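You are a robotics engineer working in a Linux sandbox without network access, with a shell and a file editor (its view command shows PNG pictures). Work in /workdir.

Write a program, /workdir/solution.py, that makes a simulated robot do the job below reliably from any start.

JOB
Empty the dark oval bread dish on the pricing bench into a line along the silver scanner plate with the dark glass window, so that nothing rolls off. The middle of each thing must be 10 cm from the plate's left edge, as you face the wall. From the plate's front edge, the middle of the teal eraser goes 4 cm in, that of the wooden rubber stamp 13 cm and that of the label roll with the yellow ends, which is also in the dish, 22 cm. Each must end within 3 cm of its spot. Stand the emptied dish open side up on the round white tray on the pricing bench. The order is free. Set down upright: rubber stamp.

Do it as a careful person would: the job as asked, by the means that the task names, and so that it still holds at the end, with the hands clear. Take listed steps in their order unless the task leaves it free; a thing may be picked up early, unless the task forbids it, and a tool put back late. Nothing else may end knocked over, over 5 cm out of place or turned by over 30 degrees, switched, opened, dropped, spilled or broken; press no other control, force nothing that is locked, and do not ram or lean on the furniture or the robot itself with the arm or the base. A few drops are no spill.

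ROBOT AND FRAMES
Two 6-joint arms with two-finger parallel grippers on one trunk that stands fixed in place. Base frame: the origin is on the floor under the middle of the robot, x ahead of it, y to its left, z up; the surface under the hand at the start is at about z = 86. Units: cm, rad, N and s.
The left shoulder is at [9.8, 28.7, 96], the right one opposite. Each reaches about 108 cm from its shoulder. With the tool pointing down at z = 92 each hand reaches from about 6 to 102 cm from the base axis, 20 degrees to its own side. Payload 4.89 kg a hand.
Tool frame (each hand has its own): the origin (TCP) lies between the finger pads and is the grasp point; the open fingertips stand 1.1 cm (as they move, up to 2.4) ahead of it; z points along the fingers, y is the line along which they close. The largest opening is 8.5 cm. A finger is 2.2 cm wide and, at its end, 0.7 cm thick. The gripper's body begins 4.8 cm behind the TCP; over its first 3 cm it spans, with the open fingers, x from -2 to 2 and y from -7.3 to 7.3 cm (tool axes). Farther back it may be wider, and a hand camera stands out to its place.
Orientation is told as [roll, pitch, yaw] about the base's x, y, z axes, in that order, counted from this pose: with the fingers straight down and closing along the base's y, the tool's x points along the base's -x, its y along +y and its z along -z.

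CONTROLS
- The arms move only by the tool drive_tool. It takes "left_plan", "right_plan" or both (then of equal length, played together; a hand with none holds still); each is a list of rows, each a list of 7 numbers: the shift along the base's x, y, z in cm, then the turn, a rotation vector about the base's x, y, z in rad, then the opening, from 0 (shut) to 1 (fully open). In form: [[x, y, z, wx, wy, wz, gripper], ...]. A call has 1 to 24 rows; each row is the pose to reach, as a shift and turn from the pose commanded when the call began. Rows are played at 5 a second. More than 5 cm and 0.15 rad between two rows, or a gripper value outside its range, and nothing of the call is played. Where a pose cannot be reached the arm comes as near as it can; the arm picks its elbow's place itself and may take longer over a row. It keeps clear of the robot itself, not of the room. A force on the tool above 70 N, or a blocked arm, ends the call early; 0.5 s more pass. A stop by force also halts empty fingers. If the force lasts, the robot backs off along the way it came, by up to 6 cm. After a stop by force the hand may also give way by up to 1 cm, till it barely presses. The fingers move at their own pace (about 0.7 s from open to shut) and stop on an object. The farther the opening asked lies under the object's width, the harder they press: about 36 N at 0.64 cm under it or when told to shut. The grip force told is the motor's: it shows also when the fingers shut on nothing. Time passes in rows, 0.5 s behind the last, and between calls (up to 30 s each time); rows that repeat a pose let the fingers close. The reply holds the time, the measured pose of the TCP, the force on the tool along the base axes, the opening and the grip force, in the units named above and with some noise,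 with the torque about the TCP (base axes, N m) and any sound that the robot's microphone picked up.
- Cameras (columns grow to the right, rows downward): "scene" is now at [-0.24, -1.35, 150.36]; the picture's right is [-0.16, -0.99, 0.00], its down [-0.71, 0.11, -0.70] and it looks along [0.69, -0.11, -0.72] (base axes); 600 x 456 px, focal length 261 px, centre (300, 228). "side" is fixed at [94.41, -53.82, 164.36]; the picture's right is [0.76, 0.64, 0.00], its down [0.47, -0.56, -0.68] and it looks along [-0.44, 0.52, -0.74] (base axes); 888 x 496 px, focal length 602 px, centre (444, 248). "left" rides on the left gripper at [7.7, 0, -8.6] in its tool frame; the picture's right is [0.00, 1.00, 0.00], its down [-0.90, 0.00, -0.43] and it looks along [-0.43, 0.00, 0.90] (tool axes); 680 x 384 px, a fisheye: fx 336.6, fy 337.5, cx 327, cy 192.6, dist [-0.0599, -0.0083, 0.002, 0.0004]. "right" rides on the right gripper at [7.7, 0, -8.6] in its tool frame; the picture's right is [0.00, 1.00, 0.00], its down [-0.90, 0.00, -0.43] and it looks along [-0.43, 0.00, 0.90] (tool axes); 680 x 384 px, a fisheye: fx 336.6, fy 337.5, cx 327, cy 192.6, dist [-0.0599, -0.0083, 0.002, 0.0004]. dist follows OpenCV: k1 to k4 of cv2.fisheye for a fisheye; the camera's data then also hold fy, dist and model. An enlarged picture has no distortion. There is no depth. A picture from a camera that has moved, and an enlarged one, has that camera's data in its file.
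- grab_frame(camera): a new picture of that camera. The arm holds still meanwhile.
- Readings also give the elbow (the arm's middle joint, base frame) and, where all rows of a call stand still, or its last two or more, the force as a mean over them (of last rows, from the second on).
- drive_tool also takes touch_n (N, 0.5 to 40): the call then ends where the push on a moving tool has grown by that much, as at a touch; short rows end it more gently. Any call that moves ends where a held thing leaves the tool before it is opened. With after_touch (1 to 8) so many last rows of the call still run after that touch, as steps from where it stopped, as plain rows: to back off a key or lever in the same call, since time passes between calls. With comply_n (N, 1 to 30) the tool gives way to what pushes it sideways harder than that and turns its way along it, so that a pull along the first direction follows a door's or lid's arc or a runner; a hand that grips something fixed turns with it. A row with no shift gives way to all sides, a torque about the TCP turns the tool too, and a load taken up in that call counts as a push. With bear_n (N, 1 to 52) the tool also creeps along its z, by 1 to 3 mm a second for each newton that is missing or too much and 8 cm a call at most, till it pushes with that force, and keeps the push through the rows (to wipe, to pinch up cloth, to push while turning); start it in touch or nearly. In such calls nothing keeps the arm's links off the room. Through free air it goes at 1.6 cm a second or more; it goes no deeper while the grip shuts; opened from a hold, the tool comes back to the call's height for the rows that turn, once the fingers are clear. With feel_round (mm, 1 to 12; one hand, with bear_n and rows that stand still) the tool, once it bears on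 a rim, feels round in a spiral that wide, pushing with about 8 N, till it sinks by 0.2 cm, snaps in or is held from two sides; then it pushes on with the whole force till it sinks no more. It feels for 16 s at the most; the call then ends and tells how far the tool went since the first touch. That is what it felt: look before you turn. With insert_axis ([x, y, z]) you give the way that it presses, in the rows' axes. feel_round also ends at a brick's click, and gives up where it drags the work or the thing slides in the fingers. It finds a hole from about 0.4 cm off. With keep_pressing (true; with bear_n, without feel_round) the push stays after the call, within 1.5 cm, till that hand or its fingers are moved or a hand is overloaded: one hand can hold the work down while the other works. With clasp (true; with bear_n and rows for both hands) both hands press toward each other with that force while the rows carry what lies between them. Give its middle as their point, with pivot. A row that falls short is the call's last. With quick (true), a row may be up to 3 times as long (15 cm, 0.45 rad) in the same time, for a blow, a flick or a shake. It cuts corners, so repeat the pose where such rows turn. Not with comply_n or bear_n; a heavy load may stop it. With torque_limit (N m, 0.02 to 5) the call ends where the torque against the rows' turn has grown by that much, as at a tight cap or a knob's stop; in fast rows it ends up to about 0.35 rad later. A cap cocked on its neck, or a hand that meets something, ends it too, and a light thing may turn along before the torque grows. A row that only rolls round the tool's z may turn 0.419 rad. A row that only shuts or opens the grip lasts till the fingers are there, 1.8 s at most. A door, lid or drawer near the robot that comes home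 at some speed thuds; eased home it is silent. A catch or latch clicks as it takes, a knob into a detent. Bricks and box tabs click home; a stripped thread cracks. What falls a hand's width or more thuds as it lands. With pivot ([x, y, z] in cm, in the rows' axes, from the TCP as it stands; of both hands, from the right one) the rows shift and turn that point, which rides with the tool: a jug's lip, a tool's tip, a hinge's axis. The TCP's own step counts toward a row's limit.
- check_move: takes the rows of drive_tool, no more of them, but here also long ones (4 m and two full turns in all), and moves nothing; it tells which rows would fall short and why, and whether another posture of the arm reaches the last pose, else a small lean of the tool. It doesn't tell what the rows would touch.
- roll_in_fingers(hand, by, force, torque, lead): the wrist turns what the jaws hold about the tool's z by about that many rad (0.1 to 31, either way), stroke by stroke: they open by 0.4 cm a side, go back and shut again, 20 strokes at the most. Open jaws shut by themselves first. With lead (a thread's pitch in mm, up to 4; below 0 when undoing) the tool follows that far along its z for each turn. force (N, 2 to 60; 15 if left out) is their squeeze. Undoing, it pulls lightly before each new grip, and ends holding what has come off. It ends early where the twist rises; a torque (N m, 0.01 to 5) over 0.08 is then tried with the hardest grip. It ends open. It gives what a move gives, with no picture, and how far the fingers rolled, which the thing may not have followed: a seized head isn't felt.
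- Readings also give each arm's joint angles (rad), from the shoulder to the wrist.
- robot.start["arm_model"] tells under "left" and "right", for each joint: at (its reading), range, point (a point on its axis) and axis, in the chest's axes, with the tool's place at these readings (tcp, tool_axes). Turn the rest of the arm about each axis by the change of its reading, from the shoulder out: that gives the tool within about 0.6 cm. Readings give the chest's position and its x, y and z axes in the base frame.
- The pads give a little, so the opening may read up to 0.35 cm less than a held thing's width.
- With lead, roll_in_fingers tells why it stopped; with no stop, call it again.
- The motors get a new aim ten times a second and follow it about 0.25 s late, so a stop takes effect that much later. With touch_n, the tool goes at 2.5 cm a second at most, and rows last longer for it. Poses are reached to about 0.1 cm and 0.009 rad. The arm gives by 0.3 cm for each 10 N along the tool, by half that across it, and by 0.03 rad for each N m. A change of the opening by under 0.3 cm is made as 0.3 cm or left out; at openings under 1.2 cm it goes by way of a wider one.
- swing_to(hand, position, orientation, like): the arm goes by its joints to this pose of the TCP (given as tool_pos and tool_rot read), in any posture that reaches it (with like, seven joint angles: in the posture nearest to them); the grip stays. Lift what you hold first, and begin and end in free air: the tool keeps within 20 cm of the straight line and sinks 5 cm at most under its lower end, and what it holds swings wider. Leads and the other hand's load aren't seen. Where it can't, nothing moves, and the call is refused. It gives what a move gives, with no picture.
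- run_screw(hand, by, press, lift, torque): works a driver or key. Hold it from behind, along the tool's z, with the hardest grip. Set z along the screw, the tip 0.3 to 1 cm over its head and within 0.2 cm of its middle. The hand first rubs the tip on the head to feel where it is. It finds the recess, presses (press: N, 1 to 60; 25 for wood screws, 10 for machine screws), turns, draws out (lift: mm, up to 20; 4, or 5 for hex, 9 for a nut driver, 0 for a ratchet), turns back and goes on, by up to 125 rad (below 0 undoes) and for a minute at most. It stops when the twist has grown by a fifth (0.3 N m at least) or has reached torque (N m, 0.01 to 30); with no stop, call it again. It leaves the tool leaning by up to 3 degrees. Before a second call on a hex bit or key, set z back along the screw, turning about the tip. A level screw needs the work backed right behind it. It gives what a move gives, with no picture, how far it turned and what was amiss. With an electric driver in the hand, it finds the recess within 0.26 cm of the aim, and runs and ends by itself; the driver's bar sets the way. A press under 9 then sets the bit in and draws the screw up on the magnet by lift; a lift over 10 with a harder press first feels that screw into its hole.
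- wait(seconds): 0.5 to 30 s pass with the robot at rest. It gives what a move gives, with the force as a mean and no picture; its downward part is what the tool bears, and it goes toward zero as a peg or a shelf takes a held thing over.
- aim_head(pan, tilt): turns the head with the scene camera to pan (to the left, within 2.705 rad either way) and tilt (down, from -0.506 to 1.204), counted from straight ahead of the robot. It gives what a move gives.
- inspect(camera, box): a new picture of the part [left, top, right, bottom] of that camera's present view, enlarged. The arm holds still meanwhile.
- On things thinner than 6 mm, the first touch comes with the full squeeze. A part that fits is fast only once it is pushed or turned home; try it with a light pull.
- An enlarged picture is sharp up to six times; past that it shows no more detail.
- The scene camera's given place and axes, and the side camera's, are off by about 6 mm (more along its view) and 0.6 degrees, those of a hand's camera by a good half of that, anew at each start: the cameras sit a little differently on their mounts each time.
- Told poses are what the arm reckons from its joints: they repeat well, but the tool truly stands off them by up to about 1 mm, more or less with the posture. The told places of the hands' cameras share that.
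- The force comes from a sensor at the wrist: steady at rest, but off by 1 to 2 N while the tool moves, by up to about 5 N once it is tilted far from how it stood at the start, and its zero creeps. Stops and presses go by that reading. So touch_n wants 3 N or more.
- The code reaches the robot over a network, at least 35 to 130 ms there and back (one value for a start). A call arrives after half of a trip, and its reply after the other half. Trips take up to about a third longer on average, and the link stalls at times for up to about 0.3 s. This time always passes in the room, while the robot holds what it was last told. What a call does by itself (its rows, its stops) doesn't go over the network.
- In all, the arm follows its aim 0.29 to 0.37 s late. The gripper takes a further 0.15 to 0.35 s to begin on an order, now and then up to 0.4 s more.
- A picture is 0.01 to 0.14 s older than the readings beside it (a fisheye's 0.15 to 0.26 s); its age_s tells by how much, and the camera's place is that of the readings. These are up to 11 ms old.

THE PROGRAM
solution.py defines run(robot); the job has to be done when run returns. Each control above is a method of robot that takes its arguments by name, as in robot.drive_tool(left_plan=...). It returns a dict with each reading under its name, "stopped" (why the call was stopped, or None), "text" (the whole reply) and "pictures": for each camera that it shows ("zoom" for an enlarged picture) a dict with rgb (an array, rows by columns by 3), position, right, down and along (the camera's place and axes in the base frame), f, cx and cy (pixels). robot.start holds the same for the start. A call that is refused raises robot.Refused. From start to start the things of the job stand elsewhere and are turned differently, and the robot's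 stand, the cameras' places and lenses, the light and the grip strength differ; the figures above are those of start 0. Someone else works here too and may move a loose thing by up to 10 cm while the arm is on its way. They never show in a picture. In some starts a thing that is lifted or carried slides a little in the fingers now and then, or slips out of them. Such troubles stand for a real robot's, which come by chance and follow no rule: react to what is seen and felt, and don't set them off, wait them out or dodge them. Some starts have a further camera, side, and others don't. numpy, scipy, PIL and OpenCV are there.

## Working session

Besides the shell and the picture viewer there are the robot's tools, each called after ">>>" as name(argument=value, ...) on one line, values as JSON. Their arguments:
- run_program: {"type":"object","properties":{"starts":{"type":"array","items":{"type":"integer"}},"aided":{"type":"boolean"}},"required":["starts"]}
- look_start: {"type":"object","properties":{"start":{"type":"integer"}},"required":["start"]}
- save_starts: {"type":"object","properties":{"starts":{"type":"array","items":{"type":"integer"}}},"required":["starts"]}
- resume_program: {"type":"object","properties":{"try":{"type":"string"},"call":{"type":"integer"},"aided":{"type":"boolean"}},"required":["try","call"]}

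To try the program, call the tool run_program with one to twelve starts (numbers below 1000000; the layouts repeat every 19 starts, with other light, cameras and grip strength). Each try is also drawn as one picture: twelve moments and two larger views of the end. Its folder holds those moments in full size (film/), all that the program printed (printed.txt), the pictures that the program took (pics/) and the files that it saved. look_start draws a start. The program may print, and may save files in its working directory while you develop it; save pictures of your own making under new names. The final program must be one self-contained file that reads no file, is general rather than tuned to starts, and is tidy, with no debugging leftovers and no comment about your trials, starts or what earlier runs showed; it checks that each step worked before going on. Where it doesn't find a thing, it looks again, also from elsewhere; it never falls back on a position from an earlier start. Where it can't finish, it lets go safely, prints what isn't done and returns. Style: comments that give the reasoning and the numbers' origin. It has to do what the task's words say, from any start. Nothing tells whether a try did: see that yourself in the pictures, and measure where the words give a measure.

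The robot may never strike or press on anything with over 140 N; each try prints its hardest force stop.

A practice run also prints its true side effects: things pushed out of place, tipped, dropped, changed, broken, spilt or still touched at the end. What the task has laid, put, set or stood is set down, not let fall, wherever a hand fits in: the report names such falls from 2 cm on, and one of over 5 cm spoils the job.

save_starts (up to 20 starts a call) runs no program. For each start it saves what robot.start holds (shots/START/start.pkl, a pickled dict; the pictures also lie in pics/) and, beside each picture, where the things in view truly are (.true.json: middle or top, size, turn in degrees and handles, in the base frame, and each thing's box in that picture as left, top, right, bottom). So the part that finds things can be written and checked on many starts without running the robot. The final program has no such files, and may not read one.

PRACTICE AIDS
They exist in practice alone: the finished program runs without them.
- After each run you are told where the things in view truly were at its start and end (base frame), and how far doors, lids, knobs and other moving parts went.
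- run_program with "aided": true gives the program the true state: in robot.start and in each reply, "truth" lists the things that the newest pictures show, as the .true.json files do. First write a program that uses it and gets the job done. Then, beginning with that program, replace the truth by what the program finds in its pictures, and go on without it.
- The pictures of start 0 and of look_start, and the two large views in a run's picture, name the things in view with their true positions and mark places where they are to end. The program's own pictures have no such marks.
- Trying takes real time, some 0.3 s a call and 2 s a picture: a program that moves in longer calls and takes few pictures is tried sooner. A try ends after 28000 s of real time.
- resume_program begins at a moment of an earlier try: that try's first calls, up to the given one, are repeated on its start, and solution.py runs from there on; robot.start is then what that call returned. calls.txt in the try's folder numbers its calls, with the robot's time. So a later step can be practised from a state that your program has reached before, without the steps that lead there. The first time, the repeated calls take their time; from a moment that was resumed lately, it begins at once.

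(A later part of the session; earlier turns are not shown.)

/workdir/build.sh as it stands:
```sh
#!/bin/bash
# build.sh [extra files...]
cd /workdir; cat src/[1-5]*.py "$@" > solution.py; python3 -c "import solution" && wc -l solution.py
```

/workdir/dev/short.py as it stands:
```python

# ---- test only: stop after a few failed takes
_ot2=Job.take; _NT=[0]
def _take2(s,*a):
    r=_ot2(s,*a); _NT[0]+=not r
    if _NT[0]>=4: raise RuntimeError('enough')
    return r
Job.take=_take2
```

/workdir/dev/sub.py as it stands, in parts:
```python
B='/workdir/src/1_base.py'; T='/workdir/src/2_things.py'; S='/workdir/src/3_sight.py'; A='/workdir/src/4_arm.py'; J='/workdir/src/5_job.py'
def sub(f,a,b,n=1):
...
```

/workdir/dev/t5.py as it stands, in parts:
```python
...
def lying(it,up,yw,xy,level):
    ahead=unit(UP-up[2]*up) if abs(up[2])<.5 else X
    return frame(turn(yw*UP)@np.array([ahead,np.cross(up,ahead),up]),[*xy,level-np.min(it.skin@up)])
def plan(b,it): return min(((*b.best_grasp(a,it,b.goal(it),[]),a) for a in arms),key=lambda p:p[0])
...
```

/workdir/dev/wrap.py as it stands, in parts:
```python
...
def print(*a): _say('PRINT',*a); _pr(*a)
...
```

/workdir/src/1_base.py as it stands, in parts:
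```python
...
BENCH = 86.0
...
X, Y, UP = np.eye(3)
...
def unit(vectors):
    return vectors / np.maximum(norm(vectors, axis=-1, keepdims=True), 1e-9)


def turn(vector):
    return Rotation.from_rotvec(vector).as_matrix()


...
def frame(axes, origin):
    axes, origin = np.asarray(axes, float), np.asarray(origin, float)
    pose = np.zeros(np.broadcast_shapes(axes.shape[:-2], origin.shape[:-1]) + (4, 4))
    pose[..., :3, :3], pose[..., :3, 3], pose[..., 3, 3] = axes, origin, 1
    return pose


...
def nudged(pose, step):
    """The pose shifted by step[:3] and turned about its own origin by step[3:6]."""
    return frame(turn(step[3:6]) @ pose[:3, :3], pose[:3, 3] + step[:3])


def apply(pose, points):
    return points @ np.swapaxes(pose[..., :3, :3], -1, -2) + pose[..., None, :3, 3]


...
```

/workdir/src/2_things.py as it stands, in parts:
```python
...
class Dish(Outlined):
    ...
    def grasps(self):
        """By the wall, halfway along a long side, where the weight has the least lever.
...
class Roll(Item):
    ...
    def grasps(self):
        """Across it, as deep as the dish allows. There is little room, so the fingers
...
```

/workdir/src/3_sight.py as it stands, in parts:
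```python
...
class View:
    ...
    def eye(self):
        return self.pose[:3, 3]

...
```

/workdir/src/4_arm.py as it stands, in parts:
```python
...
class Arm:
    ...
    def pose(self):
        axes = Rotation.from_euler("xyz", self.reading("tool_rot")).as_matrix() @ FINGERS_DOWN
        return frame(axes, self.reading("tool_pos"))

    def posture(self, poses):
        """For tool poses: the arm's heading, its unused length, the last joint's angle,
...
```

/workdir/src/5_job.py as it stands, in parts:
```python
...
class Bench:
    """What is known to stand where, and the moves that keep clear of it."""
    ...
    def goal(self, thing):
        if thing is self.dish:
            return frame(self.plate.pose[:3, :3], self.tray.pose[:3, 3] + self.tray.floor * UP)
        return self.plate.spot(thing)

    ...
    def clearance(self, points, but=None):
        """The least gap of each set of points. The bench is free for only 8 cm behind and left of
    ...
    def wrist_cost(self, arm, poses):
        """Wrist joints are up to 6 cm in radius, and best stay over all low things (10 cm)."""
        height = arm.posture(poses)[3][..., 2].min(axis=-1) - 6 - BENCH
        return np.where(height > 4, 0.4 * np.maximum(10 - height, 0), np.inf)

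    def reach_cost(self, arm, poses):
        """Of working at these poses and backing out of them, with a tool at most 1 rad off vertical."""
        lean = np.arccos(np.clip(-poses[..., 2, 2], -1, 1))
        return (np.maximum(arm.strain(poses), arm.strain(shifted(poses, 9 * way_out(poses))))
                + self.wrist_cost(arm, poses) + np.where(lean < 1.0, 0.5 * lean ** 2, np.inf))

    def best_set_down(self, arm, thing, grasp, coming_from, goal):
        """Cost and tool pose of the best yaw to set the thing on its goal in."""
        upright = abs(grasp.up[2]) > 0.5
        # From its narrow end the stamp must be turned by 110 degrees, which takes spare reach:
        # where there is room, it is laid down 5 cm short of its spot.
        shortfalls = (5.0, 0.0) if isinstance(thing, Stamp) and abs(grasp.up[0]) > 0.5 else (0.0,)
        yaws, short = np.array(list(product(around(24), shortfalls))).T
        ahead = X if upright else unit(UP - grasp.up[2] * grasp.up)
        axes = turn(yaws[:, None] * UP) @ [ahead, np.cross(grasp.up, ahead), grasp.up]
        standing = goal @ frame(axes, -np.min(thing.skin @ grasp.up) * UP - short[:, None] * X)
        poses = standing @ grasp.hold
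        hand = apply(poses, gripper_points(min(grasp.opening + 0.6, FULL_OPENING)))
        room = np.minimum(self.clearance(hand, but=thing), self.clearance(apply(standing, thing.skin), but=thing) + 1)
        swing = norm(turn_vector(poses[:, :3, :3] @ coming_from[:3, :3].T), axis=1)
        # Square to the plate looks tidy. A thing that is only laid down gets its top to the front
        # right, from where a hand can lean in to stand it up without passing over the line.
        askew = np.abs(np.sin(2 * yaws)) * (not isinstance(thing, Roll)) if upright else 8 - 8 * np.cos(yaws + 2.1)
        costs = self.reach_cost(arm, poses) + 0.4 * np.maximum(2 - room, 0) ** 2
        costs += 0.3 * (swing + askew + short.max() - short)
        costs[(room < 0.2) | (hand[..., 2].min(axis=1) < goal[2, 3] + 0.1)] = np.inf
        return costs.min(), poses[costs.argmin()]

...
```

```bash
cd /workdir && export OMP_NUM_THREADS=1 OPENBLAS_NUM_THREADS=1 && cp src/5_job.py dev/5_job_short.py && cp src_bak2/5_job.py src/5_job.py && python3 - <<'E'
p='/workdir/src/5_job.py'; s=open(p).read()
old=s[s.index('        """Wrist joints are up to 6 cm'):s.index("    def reach_cost")]
new='''        """Wrist joints are up to 6.3 cm in radius and feel nothing. They must stay over the dish
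        and all other low things (8 cm), best with 2 cm to spare."""
        height = arm.posture(poses)[3][..., 2].min(axis=-1) - 6.3 - BENCH
        return np.where(height > 8, 0.4 * np.maximum(10 - height, 0), np.inf)

'''
open(p,'w').write(s.replace(old,new))
E
cat > dev/t9.py <<'E'
from t5 import *
def direct(a):
    px,py,si,short,deg,withe=a
    b=Bench(); b.plate.pose=frame(np.eye(3),[px,py,86]); b.dish.pose=frame(turn(np.pi/2*UP),[px-32,py-3,86]); b.tray.pose=frame(np.eye(3),[48,-25,86])
    for o in [b.items[0]]+[b.items[2]]*withe: o.pose=lying(o,UP,np.pi/2,b.goal(o)[:2,3],86.2)
    it=b.items[1]; it.pose=lying(it,it.sides[si],np.radians(deg),b.goal(it)[:2,3]-(short,0),86.2)
    gs=[g for g in it.grasps() if g.up[2]>.9]; it.grasps=lambda:gs
    return plan(b,it)[0]
if __name__=='__main__':
    from multiprocessing import Pool
    degs=list(range(-180,-44,15))+list(range(60,180,15))
    print(' '*24,' '.join('%5d'%d for d in degs))
    with Pool(2) as P:
        for si in (0,2):
            for px,py,short in product((76,81,86),(15,25),(0,5)):
                print('side',si,'plate',px,py,'short',short,' '.join('%5.1f'%c for c in P.map(direct,[(px,py,si,short,d,0) for d in degs])))
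E
time python3 dev/t9.py
```

```text
                          -180  -165  -150  -135  -120  -105   -90   -75   -60   -45    60    75    90   105   120   135   150   165
side 0 plate 76 15 short 0   3.0   3.0   2.9   2.9   2.8   2.7   2.8   3.2   inf   inf  28.4   3.1   2.7   2.8   2.9   2.9   2.9   3.0
side 0 plate 76 15 short 5   3.0   3.0   3.0   2.9   2.8   2.7   2.6   2.7   2.6   inf   2.5   2.6   2.7   2.8   2.9   2.9   2.9   3.0
side 0 plate 76 25 short 0   2.9   2.9   2.9   2.8   2.8   2.7   2.6   3.3  32.0   inf  28.3   3.1   2.6   2.7   2.8   2.9   2.9   2.9
side 0 plate 76 25 short 5   2.9   2.9   2.9   2.8   2.8   2.7   2.6   2.6   2.7   3.1   2.5   2.6   2.6   2.7   2.8   2.9   2.9   2.9
side 0 plate 81 15 short 0   3.0   3.0   2.9   2.9   2.8   2.7   2.8   3.4   inf   inf  28.8   3.1   2.7   2.8   2.9   3.0   3.0   3.0
side 0 plate 81 15 short 5   3.0   3.0   3.0   2.9   2.8   2.7   2.8   2.7   inf   inf   2.5   2.6   2.7   2.8   2.9   3.0   2.9   3.0
side 0 plate 81 25 short 0   2.9   2.9   2.9   2.9   2.8   2.7   2.7   4.5   inf   inf  28.8   3.1   2.6   2.7   2.8   3.0   3.0   3.0
side 0 plate 81 25 short 5   2.9   2.9   2.9   2.8   2.8   2.7   2.6   2.7   3.2   inf   2.5   2.6   2.6   2.7   2.8   3.0   3.0   3.0
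side 0 plate 86 15 short 0   3.0   3.0   2.9   2.8   2.8   3.1   3.1   inf   inf   inf   inf   3.3   2.7   2.8   2.9   3.1   3.1   3.0
side 0 plate 86 15 short 5   3.0   3.0   2.9   2.9   2.8   2.7   2.9   3.1   inf   inf   2.9   2.6   2.7   2.8   2.9   3.1   3.1   3.0
side 0 plate 86 25 short 0   2.9   2.9   2.9   2.9   2.8   2.7   3.1   inf   inf   inf   inf   3.4   2.6   2.7   2.9   3.0   3.0   3.0
side 0 plate 86 25 short 5   2.9   2.9   2.9   2.9   2.8   2.7   2.7   3.3   inf   inf   2.9   2.6   2.6   2.7   2.9   3.0   3.0   3.0
side 2 plate 76 15 short 0   inf   inf   inf   inf   3.5   3.3   3.6   3.9   inf   inf  31.6   3.8   3.5   4.1   inf   inf   inf   inf
side 2 plate 76 15 short 5   inf   inf   inf   inf   3.4   3.3   3.3   3.6   3.5   inf   3.3   3.3   3.5   4.0   inf   3.6   inf   inf
side 2 plate 76 25 short 0   inf   inf   inf   inf   4.2   3.4   3.3   4.1   inf   inf  31.5   3.7   3.4   3.4   inf   inf   inf   inf
side 2 plate 76 25 short 5   inf   inf   inf   inf   4.1   3.4   3.3   3.3   3.7   inf   3.3   3.3   3.4   3.4   inf   inf   inf   inf
side 2 plate 81 15 short 0   inf   inf   inf   inf   3.6   3.4   inf   4.2   inf   inf   inf   3.8   3.5   4.2   inf   inf   inf   inf
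side 2 plate 81 15 short 5   inf   inf   inf   inf   3.5   3.3   3.6   3.6   inf   inf   3.4   3.4   3.5   4.1   inf   inf   inf   inf
side 2 plate 81 25 short 0   inf   inf   inf   inf   inf   3.4   3.5   inf   inf   inf   inf   3.7   3.4   3.4   inf   inf   inf   inf
side 2 plate 81 25 short 5   inf   inf   inf   inf   4.2   3.4   3.3   3.7   inf   inf   3.3   3.3   3.4   3.4   inf   inf   inf   inf
side 2 plate 86 15 short 0   inf   inf   inf   inf   3.8   3.7   inf   inf   inf   inf   inf   4.0   3.5   4.3   inf   inf   inf   inf
side 2 plate 86 15 short 5   inf   inf   inf   inf   3.6   3.4   inf   4.1   inf   inf   inf   3.4   3.5   4.2   inf   inf   inf   inf
side 2 plate 86 25 short 0   inf   inf   inf   inf   inf   3.4   inf   inf   inf   inf   inf   4.0   3.4   3.4   inf   inf   inf   inf
side 2 plate 86 25 short 5   inf   inf   inf   inf   inf   3.4   3.5   inf   inf   inf   inf   3.3   3.4   3.4   inf   inf   inf   inf
real	0m24.071s
user	0m46.423s
sys	0m0.309s
```

```bash
cd /workdir && export OMP_NUM_THREADS=1 OPENBLAS_NUM_THREADS=1 && cp src/5_job.py dev/5_job_wrist.py && cat > dev/t10.py <<'E'
from t5 import *
def case2(a):
    k,where,seed=a; rng=np.random.default_rng(seed); b=Bench(); px,py=rng.choice([76,81,86]),rng.choice([15,20,25])
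    b.plate.pose=frame(np.eye(3),[px,py,86]); b.dish.pose=frame(turn(np.pi/2*UP),[px-32,py-3,86]); b.tray.pose=frame(np.eye(3),[48,-25,86])
    for o in b.items[:k]: o.pose=lying(o,UP,np.pi/2,b.goal(o)[:2,3],86.2)
    it=b.items[k]
    for _ in range(3000):
        xy=b.dish.pose[:2,3]+rng.uniform(-1,1,2)*(3,7) if where=='dish' else np.array([px,py])+rng.uniform((-22,-10),(10,10))
        it.pose=None; p=lying(it,it.sides[rng.integers(len(it.sides))],rng.uniform(-3.14,3.14),xy,86.4 if where=='dish' else 86.2)
        if b.clearance(apply(p,it.skin))>-.05 and all(norm(o.pose[:2,3]-xy)>5 for o in b.items[:k]): break
    it.pose=p; hist=[]
    for _ in range(4):
        c,g,arm=plan(b,it)
        d=(np.round(it.pose[2,:3],2).tolist(),round(np.degrees(np.arctan2(it.pose[1,2],it.pose[0,2]))),np.round(it.pose[:2,3]-(px,py),1).tolist())
        if g is None: hist.append(('NONE',d)); break
        if max(np.dot(it.tops,g.up))>.9: hist.append(('direct',d,round(float(c),1),arm.name)); break
        hist.append(('relay',d,round(float(c),1),arm.name,g.width)); it.pose=b.best_set_down(arm,it,g,it.pose@g.hold,b.goal(it))[1]@inv(g.hold)
        it.pose=nudged(it.pose,np.array([*rng.normal(0,.3,2),0,0,0,rng.normal(0,.08)]))
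    return a,(int(px),int(py)),hist
if __name__=='__main__':
    from multiprocessing import Pool
    with Pool(2) as P: res=P.map(case2,[(int(sys.argv[1]) if sys.argv[1:] else 1,w,s) for w in('dish','out') for s in range(80)],4)
    print(Counter('>'.join(h[0] for h in r[2]) for r in res))
    for r in [r for r in res if r[2][-1][0]!='direct'][:4]: print(r[1],r[2][:3])
E
echo base; python3 dev/t10.py | cut -c1-330
echo A; sed 's/np.cos(yaws + 2.1)/np.cos(yaws + 1.83)/' dev/5_job_wrist.py > src/5_job.py; python3 dev/t10.py | cut -c1-330
echo B; sed 's/np.cos(yaws + 2.1)/np.cos(yaws + (-1.57 if isinstance(thing, Stamp) and abs(grasp.up[0]) > 0.5 else 2.1))/' dev/5_job_wrist.py > src/5_job.py; python3 dev/t10.py | cut -c1-330
cp dev/5_job_wrist.py src/5_job.py
```

```text
base
Counter({'relay>direct': 104, 'direct': 29, 'relay>relay>direct': 10, 'relay>relay>relay>relay': 9, 'relay>relay>relay>direct': 7, 'NONE': 1})
(86, 20) [('relay', ([-0.94, 0.0, -0.34], -91, [-33.7, -6.5]), 11.2, 'left', 1.9), ('relay', ([-0.94, -0.0, -0.34], -147, [-1.5, 0.2]), 11.9, 'left', 3.1), ('relay', ([-0.94, 0.0, -0.34], -138, [-1.1, 0.2]), 11.8, 'left', 3.1)]
(86, 15) [('relay', ([-0.94, 0.0, -0.34], 69, [-31.0, 1.5]), 7.4, 'left', 3.0), ('relay', ([-0.94, -0.0, -0.34], -77, [-0.6, 0.1]), 11.8, 'left', 3.0), ('relay', ([-0.94, -0.0, -0.34], -75, [-0.8, 0.2]), 11.7, 'left', 3.0)]
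(86, 20) [('relay', ([-0.94, 0.0, -0.34], -63, [-31.6, -4.7]), 7.0, 'left', 3.0), ('relay', ([-0.94, -0.0, -0.34], -88, [-0.2, -0.1]), 11.6, 'left', 3.0), ('relay', ([-0.94, -0.0, -0.34], -85, [-0.7, 0.1]), 11.5, 'left', 3.0)]
(86, 15) [('relay', ([-0.94, 0.0, -0.34], -46, [-9.5, -1.2]), 6.7, 'left', 3.0), ('relay', ([-0.94, -0.0, -0.34], -71, [-0.7, 0.4]), 11.7, 'left', 3.0), ('relay', ([-0.94, -0.0, -0.34], -68, [-1.0, 0.3]), 11.7, 'left', 3.0)]
A
Counter({'relay>direct': 80, 'relay>relay>relay>relay': 30, 'direct': 29, 'relay>relay>direct': 17, 'relay>relay>relay>direct': 3, 'NONE': 1})
(86, 25) [('relay', ([-0.94, 0.0, -0.34], -100, [-32.2, -4.9]), 6.3, 'left', 3.0), ('relay', ([-0.94, 0.0, -0.34], -91, [-1.2, -0.1]), 11.3, 'left', 3.0), ('relay', ([-0.94, -0.0, -0.34], -91, [-0.4, -0.2]), 11.3, 'left', 3.0)]
(86, 25) [('relay', ([-0.94, 0.0, -0.34], 60, [-32.1, -3.6]), 9.2, 'left', 3.0), ('relay', ([-0.94, -0.0, -0.34], -74, [-0.4, -0.4]), 11.2, 'left', 3.0), ('relay', ([-0.94, -0.0, -0.34], -80, [-1.1, -0.3]), 11.2, 'left', 3.0)]
(86, 20) [('relay', ([-0.94, 0.0, -0.34], -80, [-30.2, -3.4]), 7.9, 'left', 3.0), ('relay', ([-0.94, -0.0, -0.34], -75, [-1.0, -0.3]), 11.2, 'left', 3.0), ('relay', ([-0.94, -0.0, -0.34], -77, [-0.8, -0.4]), 11.2, 'left', 3.0)]
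(81, 15) [('relay', ([0.94, 0.0, -0.34], -87, [-32.3, -3.4]), 6.4, 'left', 3.0), ('relay', ([0.94, -0.0, -0.34], -92, [-0.8, 0.2]), 11.2, 'left', 3.0), ('relay', ([0.94, -0.0, -0.34], -93, [-1.1, -0.0]), 11.2, 'left', 3.0)]
B
Counter({'relay>direct': 104, 'direct': 30, 'relay>relay>direct': 19, 'relay>relay>relay>direct': 6, 'NONE': 1})
(86, 25) [('NONE', ([-0.94, 0.0, -0.34], -3, [5.9, -5.6]))]
```

```bash
cd /workdir && export OMP_NUM_THREADS=1 OPENBLAS_NUM_THREADS=1 && python3 - <<'E'
p='/workdir/src/5_job.py'; s=open(p).read()
old=s[s.index("        # Square to the plate looks tidy."):s.index("        costs = self.reach_cost(arm, poses) + 0.4")]
new='''        # Square to the plate looks tidy. A thing that is only laid down gets its top to the front
        # right, from where a hand can lean in to stand it up without passing over the line. A top
        # that points below the level needs a steep lean, and then the wrist stays higher from the left.
        heading = np.pi / 2 if grasp.up[2] < -0.2 else -2.1
        askew = np.abs(np.sin(2 * yaws)) * (not isinstance(thing, Roll)) if upright else 8 - 8 * np.cos(yaws - heading)
'''
open(p,'w').write(s.replace(old,new))
E
for k in 0 1 2; do python3 dev/t10.py $k | cut -c1-300; done; ./build.sh dev/wrap.py dev/res.py dev/short.py
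```

```text
Counter({'direct': 127, 'relay>direct': 33})
Counter({'relay>direct': 104, 'direct': 30, 'relay>relay>direct': 19, 'relay>relay>relay>direct': 6, 'NONE': 1})
(86, 25) [('NONE', ([-0.94, 0.0, -0.34], -3, [5.9, -5.6]))]
Counter({'relay>direct': 97, 'relay>relay>direct': 28, 'direct': 20, 'relay>relay>relay>relay': 12, 'relay>relay>relay>direct': 3})
(86, 20) [('relay', ([0.0, 0.0, -1.0], 0, [-30.2, -3.4]), 11.7, 'left', np.float64(6.2)), ('relay', ([0.0, -0.0, -1.0], 0, [-10.0, -0.3]), 15.4, 'left', np.float64(2.2)), ('relay', ([0.0, 0.0, -1.0], 0, [-9.8, -0.4]), 15.4, 'left', np.float64(2.2))]
(76, 15) [('relay', ([0.0, 0.0, -1.0], 0, [-32.0, -1.6]), 11.2, 'right', np.float64(2.2)), ('relay', ([0.0, 0.0, -1.0], 0, [-10.2, 0.2]), 15.4, 'left', np.float64(2.2)), ('relay', ([0.0, 0.0, -1.0], 0, [-9.8, -0.6]), 15.4, 'left', np.float64(2.2))]
(81, 15) [('relay', ([0.0, 0.0, -1.0], 0, [-32.3, -3.4]), 10.9, 'left', np.float64(6.2)), ('relay', ([0.0, 0.0, -1.0], 0, [-9.8, 0.2]), 15.4, 'left', np.float64(2.2)), ('relay', ([0.0, 0.0, -1.0], 0, [-10.1, -0.0]), 15.4, 'left', np.float64(2.2))]
(81, 20) [('relay', ([0.0, 0.0, -1.0], 0, [-31.6, -0.8]), 10.9, 'left', np.float64(6.2)), ('relay', ([0.0, 0.0, -1.0], 0, [-9.8, 0.5]), 15.4, 'left', np.float64(2.2)), ('relay', ([0.0, 0.0, -1.0], 0, [-10.1, 0.0]), 15.4, 'left', np.float64(2.2))]
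1615 solution.py
```

>>> resume_program(try="019_start118", call=52, aided=true)

```text
start 118: the program ran to its end; ended at 447 s after 185 calls; force stops 0; side effects: none; picture: runs/024_start118/film.png
truly, at the start (base frame, cm): label roll middle [49.0, 17.0, 90.1], turned -89.0 degrees; scanner plate top [81.0, 25.0, 86.2], turned -90.0 degrees; rubber stamp middle [45.8, 25.1, 90.5], turned -98.0 degrees; eraser middle [49.3, 22.3, 87.0], turned -94.0 degrees; bread dish middle [49.0, 22.0, 89.4], turned -90.0 degrees; round tray middle [47.5, -12.9, 87.6], turned 151.0 degrees; woven tray middle [83.0, 57.5, 89.1], turned -87.0 degrees; promotion sticker middle [69.2, -24.5, 86.1], turned -94.0 degrees; backing card middle [69.0, -28.0, 86.0], turned -94.0 degrees; promotion sticker middle [68.8, -31.5, 86.1], turned -94.0 degrees
truly, at the end (base frame, cm): label roll middle [89.0, 24.9, 89.2], turned -90.0 degrees; scanner plate top [81.0, 25.0, 86.2], turned -90.0 degrees; rubber stamp middle [79.9, 24.9, 90.1], turned -90.0 degrees; eraser middle [71.0, 24.9, 86.8], turned -90.0 degrees; bread dish middle [47.3, -12.8, 89.7], turned -90.0 degrees; round tray middle [47.5, -12.9, 87.6], turned 151.0 degrees; promotion sticker middle [68.8, -31.5, 86.1], turned -94.0 degrees
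truly, parts that move: clear key slides from 0 (shut) to 3 (open) mm: -0 at the start, -0 to -0 on the way, -0 at the end; barcode scanner trigger turns from 0 (shut) to 12 (open) degrees: -0 at the start, -0 to -0 on the way, -0 at the end; print key slides from 0 (shut) to 3 (open) mm: -0 at the start, -0 to -0 on the way, -0 at the end; printer lid turns from 0 (shut) to 95 (open) degrees: -0 at the start, -0 to -0 on the way, -0 at the end; price checker switch turns from -12 (shut) to 12 (open) degrees: 12 at the start, 12 to 12 on the way, 12 at the end; top label chest drawer slides from 0 (shut) to 655 (open) mm: 0 at the start, 0 to 0 on the way, 0 at the end; left stock cupboard door turns from 0 (shut) to 108 (open) degrees: 0 at the start, 0 to 0 on the way, 0 at the end; right stock cupboard door turns from 0 (shut) to 108 (open) degrees: 0 at the start, 0 to 0 on the way, 0 at the end
The rubber stamp slipped; looking for it.
Done: all four things were seen in their places.
```

```bash
cd /workdir && export OMP_NUM_THREADS=1 OPENBLAS_NUM_THREADS=1 && grep -c "leant\|hardest press" runs/024_start118/log.txt; grep "best_grasp left\|take \|PRINT\|TRUE" runs/024_start118/log.txt | cut -c1-170 | head -30
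cp src/5_job.py dev/5_job_B.py; cp src_bak2/5_job.py src/5_job.py; echo old; python3 dev/t10.py 2 | cut -c1-200 | head -1; cp dev/5_job_B.py src/5_job.py
cat > dev/t11.py <<'E'
from t5 import *
b=Bench(); px,py=81,20
b.plate.pose=frame(np.eye(3),[px,py,86]); b.dish.pose=frame(turn(np.pi/2*UP),[px-32,py-3,86]); b.tray.pose=frame(np.eye(3),[48,-25,86])
for o in b.items[:2]: o.pose=lying(o,UP,np.pi/2,b.goal(o)[:2,3],86.2)
it=b.items[2]
for up in (-UP,Y):
  for deg in range(-180,180,30):
    it.pose=lying(it,up,np.radians(deg),b.goal(it)[:2,3],86.2); c,g,arm=plan(b,it)
    gs=[x for x in it.grasps() if x.cost==1.0 and abs(x.up@up)<.5]
    print(up,deg,round(c,1),g.up,arm.name,[[round(float(a.posture(it.pose@x.hold)[3][:,2].min()),1) for x in gs[::2]] for a in arms])
E
python3 dev/t11.py
```

```text
0
[ 230.9 #68] best_grasp left rubber stamp cost 5.98 own 5.44 open 4.8 rpy [0.   0.02 1.3 ] at [-1.29  0.   -3.44] (0.1s)
[ 242.2 #73] take left rubber stamp True w 2.99 gf 26.8 F [0.2, 0.4, 0.5] rot [0.005, 0.019, 1.297] (0.1s)
[ 243.9 #74]       TRUE rubber stamp [74.7, 39.3, 88.2] -> [74.7, 39.3, 91.3] 73.0 109
[ 246.9 #76]       TRUE rubber stamp [74.7, 39.3, 91.3] -> [79.9, 25.0, 91.4] 76.0 109
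[ 249.3 #78]       TRUE rubber stamp [79.9, 25.0, 91.4] -> [80.0, 25.0, 88.4] 76.0 109
[ 262.8 #87] best_grasp left rubber stamp cost 3.61 own 1.38 open 5.0 rpy [0.   0.97 1.32] at [-1.35  0.    3.21] (0.1s)
[ 277.6 #92] take left rubber stamp True w 3.04 gf 27.1 F [0.7, -0.2, 1.0] rot [0.002, 0.971, 1.318] (0.1s)
[ 279.4 #93]       TRUE rubber stamp [79.9, 25.0, 88.4] -> [79.9, 25.0, 91.5] 76.0 109
[ 281.3 #95]       TRUE rubber stamp [79.9, 25.0, 91.4] -> [80.5, 27.4, 90.1] -46.0 1
[ 281.3 #95] PRINT The rubber stamp slipped; looking for it.
[ 293.0 #103] best_grasp left rubber stamp cost 0.33 own 0.00 open 5.0 rpy [0.  0.  0.5] at [0.   0.   3.01] (0.7s)
[ 304.9 #108] take left rubber stamp True w 3.12 gf 26.7 F [0.2, 0.3, 0.9] rot [0.002, -0.002, 0.502] (0.1s)
[ 306.6 #109]       TRUE rubber stamp [80.4, 27.5, 90.1] -> [80.4, 27.5, 93.1] -47.0 0
[ 309.8 #111]       TRUE rubber stamp [80.4, 27.5, 93.1] -> [79.9, 25.0, 93.1] -90.0 0
[ 312.2 #113]       TRUE rubber stamp [79.9, 25.0, 93.1] -> [80.0, 24.9, 90.1] -90.0 1
[ 337.8 #128] best_grasp left eraser cost 0.89 own 0.80 open 8.0 rpy [ 0.    0.   -0.07] at [-0.   -0.    1.43] (0.1s)
[ 350.3 #133] take left eraser True w 6.2 gf 26.5 F [-0.3, 0.2, 0.8] rot [0.0, -0.002, -0.07] (0.1s)
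[ 352.4 #134]       TRUE eraser [49.3, 22.2, 87.0] -> [49.2, 22.1, 96.2] -94.0 0
[ 355.4 #136]       TRUE eraser [49.2, 22.1, 96.2] -> [71.0, 24.9, 89.5] -90.0 1
[ 357.7 #138]       TRUE eraser [71.0, 24.9, 89.5] -> [71.0, 24.9, 86.8] -90.0 1
[ 394.7 #159] best_grasp left bread dish cost 0.42 own 0.00 open 3.2 rpy [ 0.46  0.   -1.56] at [0.   6.13 5.79] (0.0s)
[ 405.6 #164] take left bread dish True w 0.4 gf 23.4 F [0.1, 1.7, 3.1] rot [0.461, 0.006, -1.562] (0.1s)
[ 407.5 #165]       TRUE bread dish [48.8, 22.0, 89.4] -> [48.7, 22.0, 97.8] -90.0 0
[ 410.8 #167]       TRUE bread dish [48.7, 22.0, 97.8] -> [47.3, -12.8, 98.2] -90.0 0
[ 415.6 #170]       TRUE bread dish [47.3, -12.8, 98.1] -> [47.3, -12.8, 89.8] -90.0 0
[ 446.9 #185] PRINT Done: all four things were seen in their places.
old
Counter({'relay>direct': 97, 'relay>relay>direct': 32, 'direct': 25, 'relay>relay>relay>direct': 6})
[-0. -0. -1.] -180 2.8 [-0. -1. -0.] left [[105.6, 105.6], [105.6, 101.8]]
[-0. -0. -1.] -150 3.2 [0. 1. 0.] left [[102.1, 105.6], [105.6, 105.6]]
[-0. -0. -1.] -120 5.7 [0. 1. 0.] right [[99.1, 105.6], [103.3, 105.6]]
[-0. -0. -1.] -90 15.4 [-0. -0. -1.] left [[98.6, 105.6], [99.7, 105.6]]
[-0. -0. -1.] -60 15.5 [-0. -0. -1.] left [[100.1, 105.6], [98.6, 105.6]]
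[-0. -0. -1.] -30 2.8 [0. 1. 0.] left [[104.4, 105.6], [99.1, 105.6]]
[-0. -0. -1.] 0 2.8 [0. 1. 0.] left [[105.6, 105.6], [101.8, 105.6]]
[-0. -0. -1.] 30 3.2 [-0. -1. -0.] left [[105.6, 102.1], [105.6, 105.6]]
[-0. -0. -1.] 60 5.7 [-0. -1. -0.] right [[105.6, 99.1], [105.6, 103.3]]
[-0. -0. -1.] 90 15.4 [-0. -0. -1.] left [[105.6, 98.6], [105.6, 99.7]]
[-0. -0. -1.] 120 15.5 [-0. -0. -1.] left [[105.6, 100.1], [105.6, 98.6]]
[-0. -0. -1.] 150 2.8 [-0. -1. -0.] left [[105.6, 104.4], [105.6, 99.1]]
[0. 1. 0.] -180 10.5 [0. 1. 0.] left [[98.7], [99.8]]
[0. 1. 0.] -150 10.3 [0. 1. 0.] left [[100.3], [98.7]]
[0. 1. 0.] -120 2.5 [0. 0. 1.] left [[104.5], [99.2]]
[0. 1. 0.] -90 2.5 [0. 0. 1.] left [[105.7], [102.0]]
[0. 1. 0.] -60 10.4 [0. 1. 0.] left [[105.7], [105.7]]
[0. 1. 0.] -30 10.7 [0. 1. 0.] left [[105.7], [105.7]]
[0. 1. 0.] 0 10.9 [0. 1. 0.] left [[105.7], [105.7]]
[0. 1. 0.] 30 11.1 [0. 1. 0.] left [[105.7], [105.7]]
[0. 1. 0.] 60 11.3 [0. 1. 0.] left [[105.7], [105.7]]
[0. 1. 0.] 90 2.5 [0. 0. 1.] left [[105.7], [105.7]]
[0. 1. 0.] 120 2.5 [0. 0. 1.] left [[102.2], [105.7]]
[0. 1. 0.] 150 3.0 [0. 0. 1.] right [[99.2], [103.5]]
```

```bash
cd /workdir && export OMP_NUM_THREADS=1 OPENBLAS_NUM_THREADS=1 && python3 - <<'E'
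p='/workdir/src/5_job.py'; s=open(p).read()
old='''        upright = abs(grasp.up[2]) > 0.5
        ahead = X if upright else unit(UP - grasp.up[2] * grasp.up)
'''
new='''        upright = np.max(np.dot(thing.tops, grasp.up)) > 0.5
        # The thing's own direction that the yaw is counted for: fallen, its top; upside down, a long side.
        ahead = X if upright else unit(UP - grasp.up[2] * grasp.up) if grasp.up[2] > -0.5 else Y
'''
assert old in s
open(p,'w').write(s.replace(old,new))
E
for k in 0 1 2; do python3 dev/t10.py $k | cut -c1-300; done; sed -n '/def best_set_down/,/return costs.min/p' src/5_job.py; cat dev/tip.py; ./build.sh dev/wrap.py dev/tip.py dev/short.py
```

```text
Counter({'direct': 127, 'relay>direct': 33})
Counter({'relay>direct': 104, 'direct': 30, 'relay>relay>direct': 19, 'relay>relay>relay>direct': 6, 'NONE': 1})
(86, 25) [('NONE', ([-0.94, 0.0, -0.34], -3, [5.9, -5.6]))]
Counter({'relay>direct': 97, 'relay>relay>direct': 43, 'direct': 20})
    def best_set_down(self, arm, thing, grasp, coming_from, goal):
        """Cost and tool pose of the best yaw to set the thing on its goal in."""
        yaws = around(24)
        upright = np.max(np.dot(thing.tops, grasp.up)) > 0.5
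        # The thing's own direction that the yaw is counted for: fallen, its top; upside down, a long side.
        ahead = X if upright else unit(UP - grasp.up[2] * grasp.up) if grasp.up[2] > -0.5 else Y
        axes = turn(yaws[:, None] * UP) @ [ahead, np.cross(grasp.up, ahead), grasp.up]
        standing = goal @ frame(axes, -np.min(thing.skin @ grasp.up) * UP)
        poses = standing @ grasp.hold
        hand = apply(poses, gripper_points(min(grasp.opening + 0.6, FULL_OPENING)))
        room = np.minimum(self.clearance(hand, but=thing), self.clearance(apply(standing, thing.skin), but=thing) + 1)
        swing = norm(turn_vector(poses[:, :3, :3] @ coming_from[:3, :3].T), axis=1)
        # Square to the plate looks tidy. A thing that is only laid down gets its top to the front
        # right, from where a hand can lean in to stand it up without passing over the line. A top
        # that points below the level needs a steep lean, and then the wrist stays higher from the left.
        heading = np.pi / 2 if grasp.up[2] < -0.2 else -2.1
        askew = np.abs(np.sin(2 * yaws)) * (not isinstance(thing, Roll)) if upright else 8 - 8 * np.cos(yaws - heading)
        costs = self.reach_cost(arm, poses) + 0.4 * np.maximum(2 - room, 0) ** 2 + 0.3 * swing + 0.3 * askew
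        costs[(room < 0.2) | (hand[..., 2].min(axis=1) < goal[2, 3] + 0.1)] = np.inf
        return costs.min(), poses[costs.argmin()]

# ---- test only: topple each item once from a low height, on the plate or in the dish
_rng=np.random.default_rng(int(_tm.time()*1000)%100000)
_TIP={n:1 for n in _N[:3]}
_P_DISH=0.5
_oc=Job.carry
def _carry(s,arm,thing,grasp):
    if _TIP.get(thing.name,0)<=0: return _oc(s,arm,thing,grasp)
    _TIP[thing.name]-=1; ind=thing.name!='label roll' and _rng.random()<_P_DISH
    if not ind: _oc(s,arm,thing,grasp)
    p=arm.pose@inv(grasp.hold)
    if ind: p[:2,3]=s.bench.dish.pose[:2,3]+(0,-3)
    for _ in range(400):
        a=_rng.uniform(0,6.28); ax=np.array([np.cos(a),np.sin(a),0])
        if thing.name=='eraser': ax=p[:3,0]*_rng.choice([-1,1])
        q=frame(turn(_rng.uniform(-1.5,1.5)*UP)@turn(ax*{'eraser':1.25,'label roll':1.3,'rubber stamp':1.15}[thing.name])@p[:3,:3],p[:3,3])
        q[2,3]+=87.2-apply(q,thing.skin)[:,2].min(); t=q@grasp.hold
        for up in np.arange(0,5,.5):
            u=shifted(t,up*UP); pts=apply(u,gripper_points(8.5 if thing.name!='rubber stamp' else 5))
            if pts[:,2].min()>87 and s.bench.clearance(pts,but=thing)>.8: break
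        else: continue
        if np.isfinite(arm.strain(u)+arm.strain(shifted(u,9*UP))+s.bench.wrist_cost(arm,u)) and s.bench.wrist_cost(arm,u)<1 and arm.reaches(shifted(u,9*UP),u): break
    else: _say('PRINT no tip'); return _oc(s,arm,thing,grasp)
    arm.move(shifted(arm.pose,7*UP),shifted(u,9*UP)); arm.move(u); arm.grip(min(grasp.opening+.6,8.5)); arm.move(shifted(u,12*UP)); arm.grip(0.0)
    _say('PRINT injected topple',thing.name,ind); return False
Job.carry=_carry
1634 solution.py
```

>>> run_program(starts=[5,11,26,33], aided=true)

```text
start 5: the program ran to its end; ended at 409 s after 210 calls; force stops 0; side effects: none; picture: runs/025_start5/film.png
truly, at the start (base frame, cm): label roll middle [49.0, 17.1, 90.1], turned -88.0 degrees; scanner plate top [81.0, 25.0, 86.2], turned -90.0 degrees; rubber stamp middle [46.9, 24.7, 90.3], turned -99.0 degrees; eraser middle [49.4, 22.7, 87.0], turned -97.0 degrees; bread dish middle [49.0, 22.0, 89.4], turned -90.0 degrees; round tray middle [48.4, -12.2, 87.6], turned -113.0 degrees; woven tray middle [83.0, 57.5, 89.1], turned -88.0 degrees; promotion sticker middle [69.2, -24.5, 86.1], turned -94.0 degrees; backing card middle [69.0, -28.0, 86.0], turned -94.0 degrees
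truly, at the end (base frame, cm): label roll middle [89.4, 25.2, 89.2], turned -93.0 degrees; scanner plate top [81.0, 25.0, 86.2], turned -90.0 degrees; rubber stamp middle [80.0, 24.8, 90.1], turned 0.0 degrees; eraser middle [71.1, 24.9, 86.8], turned -90.0 degrees; bread dish middle [48.3, -12.2, 89.7], turned -90.0 degrees; round tray middle [48.4, -12.2, 87.6], turned -113.0 degrees; promotion sticker middle [68.7, -31.5, 86.1], turned -94.0 degrees
truly, parts that move: barcode scanner trigger turns from 0 (shut) to 12 (open) degrees: -0 at the start, -0 to -0 on the way, -0 at the end; price checker switch turns from -12 (shut) to 12 (open) degrees: 12 at the start, 12 to 12 on the way, 12 at the end; clear key slides from 0 (shut) to 3 (open) mm: -0 at the start, -0 to -0 on the way, -0 at the end; print key slides from 0 (shut) to 3 (open) mm: -0 at the start, -0 to -0 on the way, -0 at the end; printer lid turns from 0 (shut) to 95 (open) degrees: -0 at the start, -0 to -0 on the way, -0 at the end; left stock cupboard door turns from 0 (shut) to 108 (open) degrees: 0 at the start, 0 to 0 on the way, 0 at the end; right stock cupboard door turns from 0 (shut) to 108 (open) degrees: 0 at the start, 0 to 0 on the way, 0 at the end
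The label roll slipped; looking for it.
The label roll was not where it had been seen, or was not caught; looking again.
The rubber stamp slipped; looking for it.
Done: all four things were seen in their places.

start 11: the program ran to its end; ended at 374 s after 193 calls; force stops 0; side effects: none; picture: runs/025_start11/film.png
truly, at the start (base frame, cm): label roll middle [54.0, 7.1, 90.1], turned -88.0 degrees; scanner plate top [86.0, 15.0, 86.2], turned -90.0 degrees; rubber stamp middle [51.9, 14.7, 90.3], turned -99.0 degrees; eraser middle [54.4, 12.7, 87.0], turned -97.0 degrees; bread dish middle [54.0, 12.0, 89.4], turned -90.0 degrees; round tray middle [53.0, -29.3, 87.6], turned 12.0 degrees
truly, at the end (base frame, cm): label roll middle [94.1, 14.9, 89.2], turned -58.0 degrees; scanner plate top [86.0, 15.0, 86.2], turned -90.0 degrees; rubber stamp middle [85.0, 15.0, 90.1], turned -179.0 degrees; eraser middle [76.1, 15.0, 86.8], turned -90.0 degrees; bread dish middle [53.0, -29.4, 89.7], turned -90.0 degrees; round tray middle [53.0, -29.3, 87.6], turned 12.0 degrees
truly, parts that move: barcode scanner trigger turns from 0 (shut) to 12 (open) degrees: -0 at the start, -0 to -0 on the way, -0 at the end; price checker switch turns from -12 (shut) to 12 (open) degrees: 12 at the start, 12 to 12 on the way, 12 at the end; clear key slides from 0 (shut) to 3 (open) mm: -0 at the start, -0 to -0 on the way, -0 at the end; print key slides from 0 (shut) to 3 (open) mm: -0 at the start, -0 to -0 on the way, -0 at the end; printer lid turns from 0 (shut) to 95 (open) degrees: -0 at the start, -0 to -0 on the way, -0 at the end; left stock cupboard door turns from 0 (shut) to 108 (open) degrees: 0 at the start, 0 to 0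 on the way, 0 at the end; right stock cupboard door turns from 0 (shut) to 108 (open) degrees: 0 at the start, 0 to 0 on the way, 0 at the end
The label roll slipped; looking for it.
The label roll was not where it had been seen, or was not caught; looking again.
The rubber stamp slipped; looking for it.
Done: all four things were seen in their places.

start 26: the program ran to its end; ended at 416 s after 213 calls; force stops 0; side effects: none; picture: runs/025_start26/film.png
truly, at the start (base frame, cm): label roll middle [54.0, 7.1, 90.1], turned -88.0 degrees; scanner plate top [86.0, 15.0, 86.2], turned -90.0 degrees; rubber stamp middle [51.9, 14.7, 90.3], turned -99.0 degrees; eraser middle [54.4, 12.7, 87.0], turned -97.0 degrees; bread dish middle [54.0, 12.0, 89.4], turned -90.0 degrees; round tray middle [53.1, -34.9, 87.6], turned -153.0 degrees; promotion sticker middle [74.2, -34.5, 86.1], turned -94.0 degrees; backing card middle [74.0, -38.0, 86.0], turned -94.0 degrees; woven tray middle [88.0, 47.5, 89.1], turned -88.0 degrees; promotion sticker middle [73.7, -41.5, 86.1], turned -94.0 degrees
truly, at the end (base frame, cm): label roll middle [94.0, 14.9, 89.2], turned 71.0 degrees; scanner plate top [86.0, 15.0, 86.2], turned -90.0 degrees; rubber stamp middle [85.0, 15.0, 90.1], turned 180.0 degrees; eraser middle [75.8, 15.0, 86.8], turned -90.0 degrees; bread dish middle [52.9, -34.8, 89.7], turned -88.0 degrees; round tray middle [53.1, -34.9, 87.6], turned -153.0 degrees
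truly, parts that move: barcode scanner trigger turns from 0 (shut) to 12 (open) degrees: -0 at the start, -0 to -0 on the way, -0 at the end; clear key slides from 0 (shut) to 3 (open) mm: -0 at the start, -0 to -0 on the way, -0 at the end; print key slides from 0 (shut) to 3 (open) mm: -0 at the start, -0 to -0 on the way, -0 at the end; printer lid turns from 0 (shut) to 95 (open) degrees: -0 at the start, -0 to -0 on the way, -0 at the end; price checker switch turns from -12 (shut) to 12 (open) degrees: 12 at the start, 12 to 12 on the way, 12 at the end; left stock cupboard door turns from 0 (shut) to 108 (open) degrees: 0 at the start, 0 to 0 on the way, 0 at the end
The label roll slipped; looking for it.
The label roll was not where it had been seen, or was not caught; looking again.
The rubber stamp slipped; looking for it.
Done: all four things were seen in their places.

start 33: the program ran to its end; ended at 524 s after 263 calls; force stops 0; side effects: bread dish tipped; picture: runs/025_start33/film.png
truly, at the start (base frame, cm): label roll middle [49.0, 12.1, 90.1], turned -88.0 degrees; scanner plate top [81.0, 20.0, 86.2], turned -90.0 degrees; rubber stamp middle [46.9, 19.7, 90.3], turned -99.0 degrees; eraser middle [49.4, 17.7, 87.0], turned -97.0 degrees; bread dish middle [49.0, 17.0, 89.4], turned -90.0 degrees; round tray middle [46.6, -24.9, 87.6], turned 101.0 degrees; woven tray middle [83.0, 52.5, 89.1], turned -88.0 degrees
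truly, at the end (base frame, cm): label roll middle [89.1, 20.0, 89.2], turned -102.0 degrees; scanner plate top [81.0, 20.0, 86.2], turned -90.0 degrees; rubber stamp middle [80.0, 20.0, 90.1], turned -90.0 degrees; eraser middle [71.0, 19.9, 86.8], turned -90.0 degrees; bread dish middle [41.3, 7.0, 91.1], turned -84.0 degrees; round tray middle [46.6, -24.9, 87.6], turned 101.0 degrees; promotion sticker middle [68.7, -36.5, 86.1], turned -94.0 degrees; backing card middle [69.0, -33.0, 86.0], turned -94.0 degrees
truly, parts that move: barcode scanner trigger turns from 0 (shut) to 12 (open) degrees: -0 at the start, -0 to -0 on the way, -0 at the end; price checker switch turns from -12 (shut) to 12 (open) degrees: 12 at the start, 12 to 12 on the way, 12 at the end; clear key slides from 0 (shut) to 3 (open) mm: -0 at the start, -0 to -0 on the way, -0 at the end; print key slides from 0 (shut) to 3 (open) mm: -0 at the start, -0 to -0 on the way, -0 at the end; printer lid turns from 0 (shut) to 95 (open) degrees: -0 at the start, -0 to -0 on the way, -0 at the end; left stock cupboard door turns from 0 (shut) to 108 (open) degrees: 0 at the start, 0 to 0 on the way, 0 at the end
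The label roll slipped; looking for it.
The rubber stamp slipped; looking for it.
The bread dish slipped; looking for it.
Left for now: cannot measure the bread dish.
Left for now: cannot measure the bread dish.
Left for now: cannot measure the bread dish.
Not done: bread dish.
```

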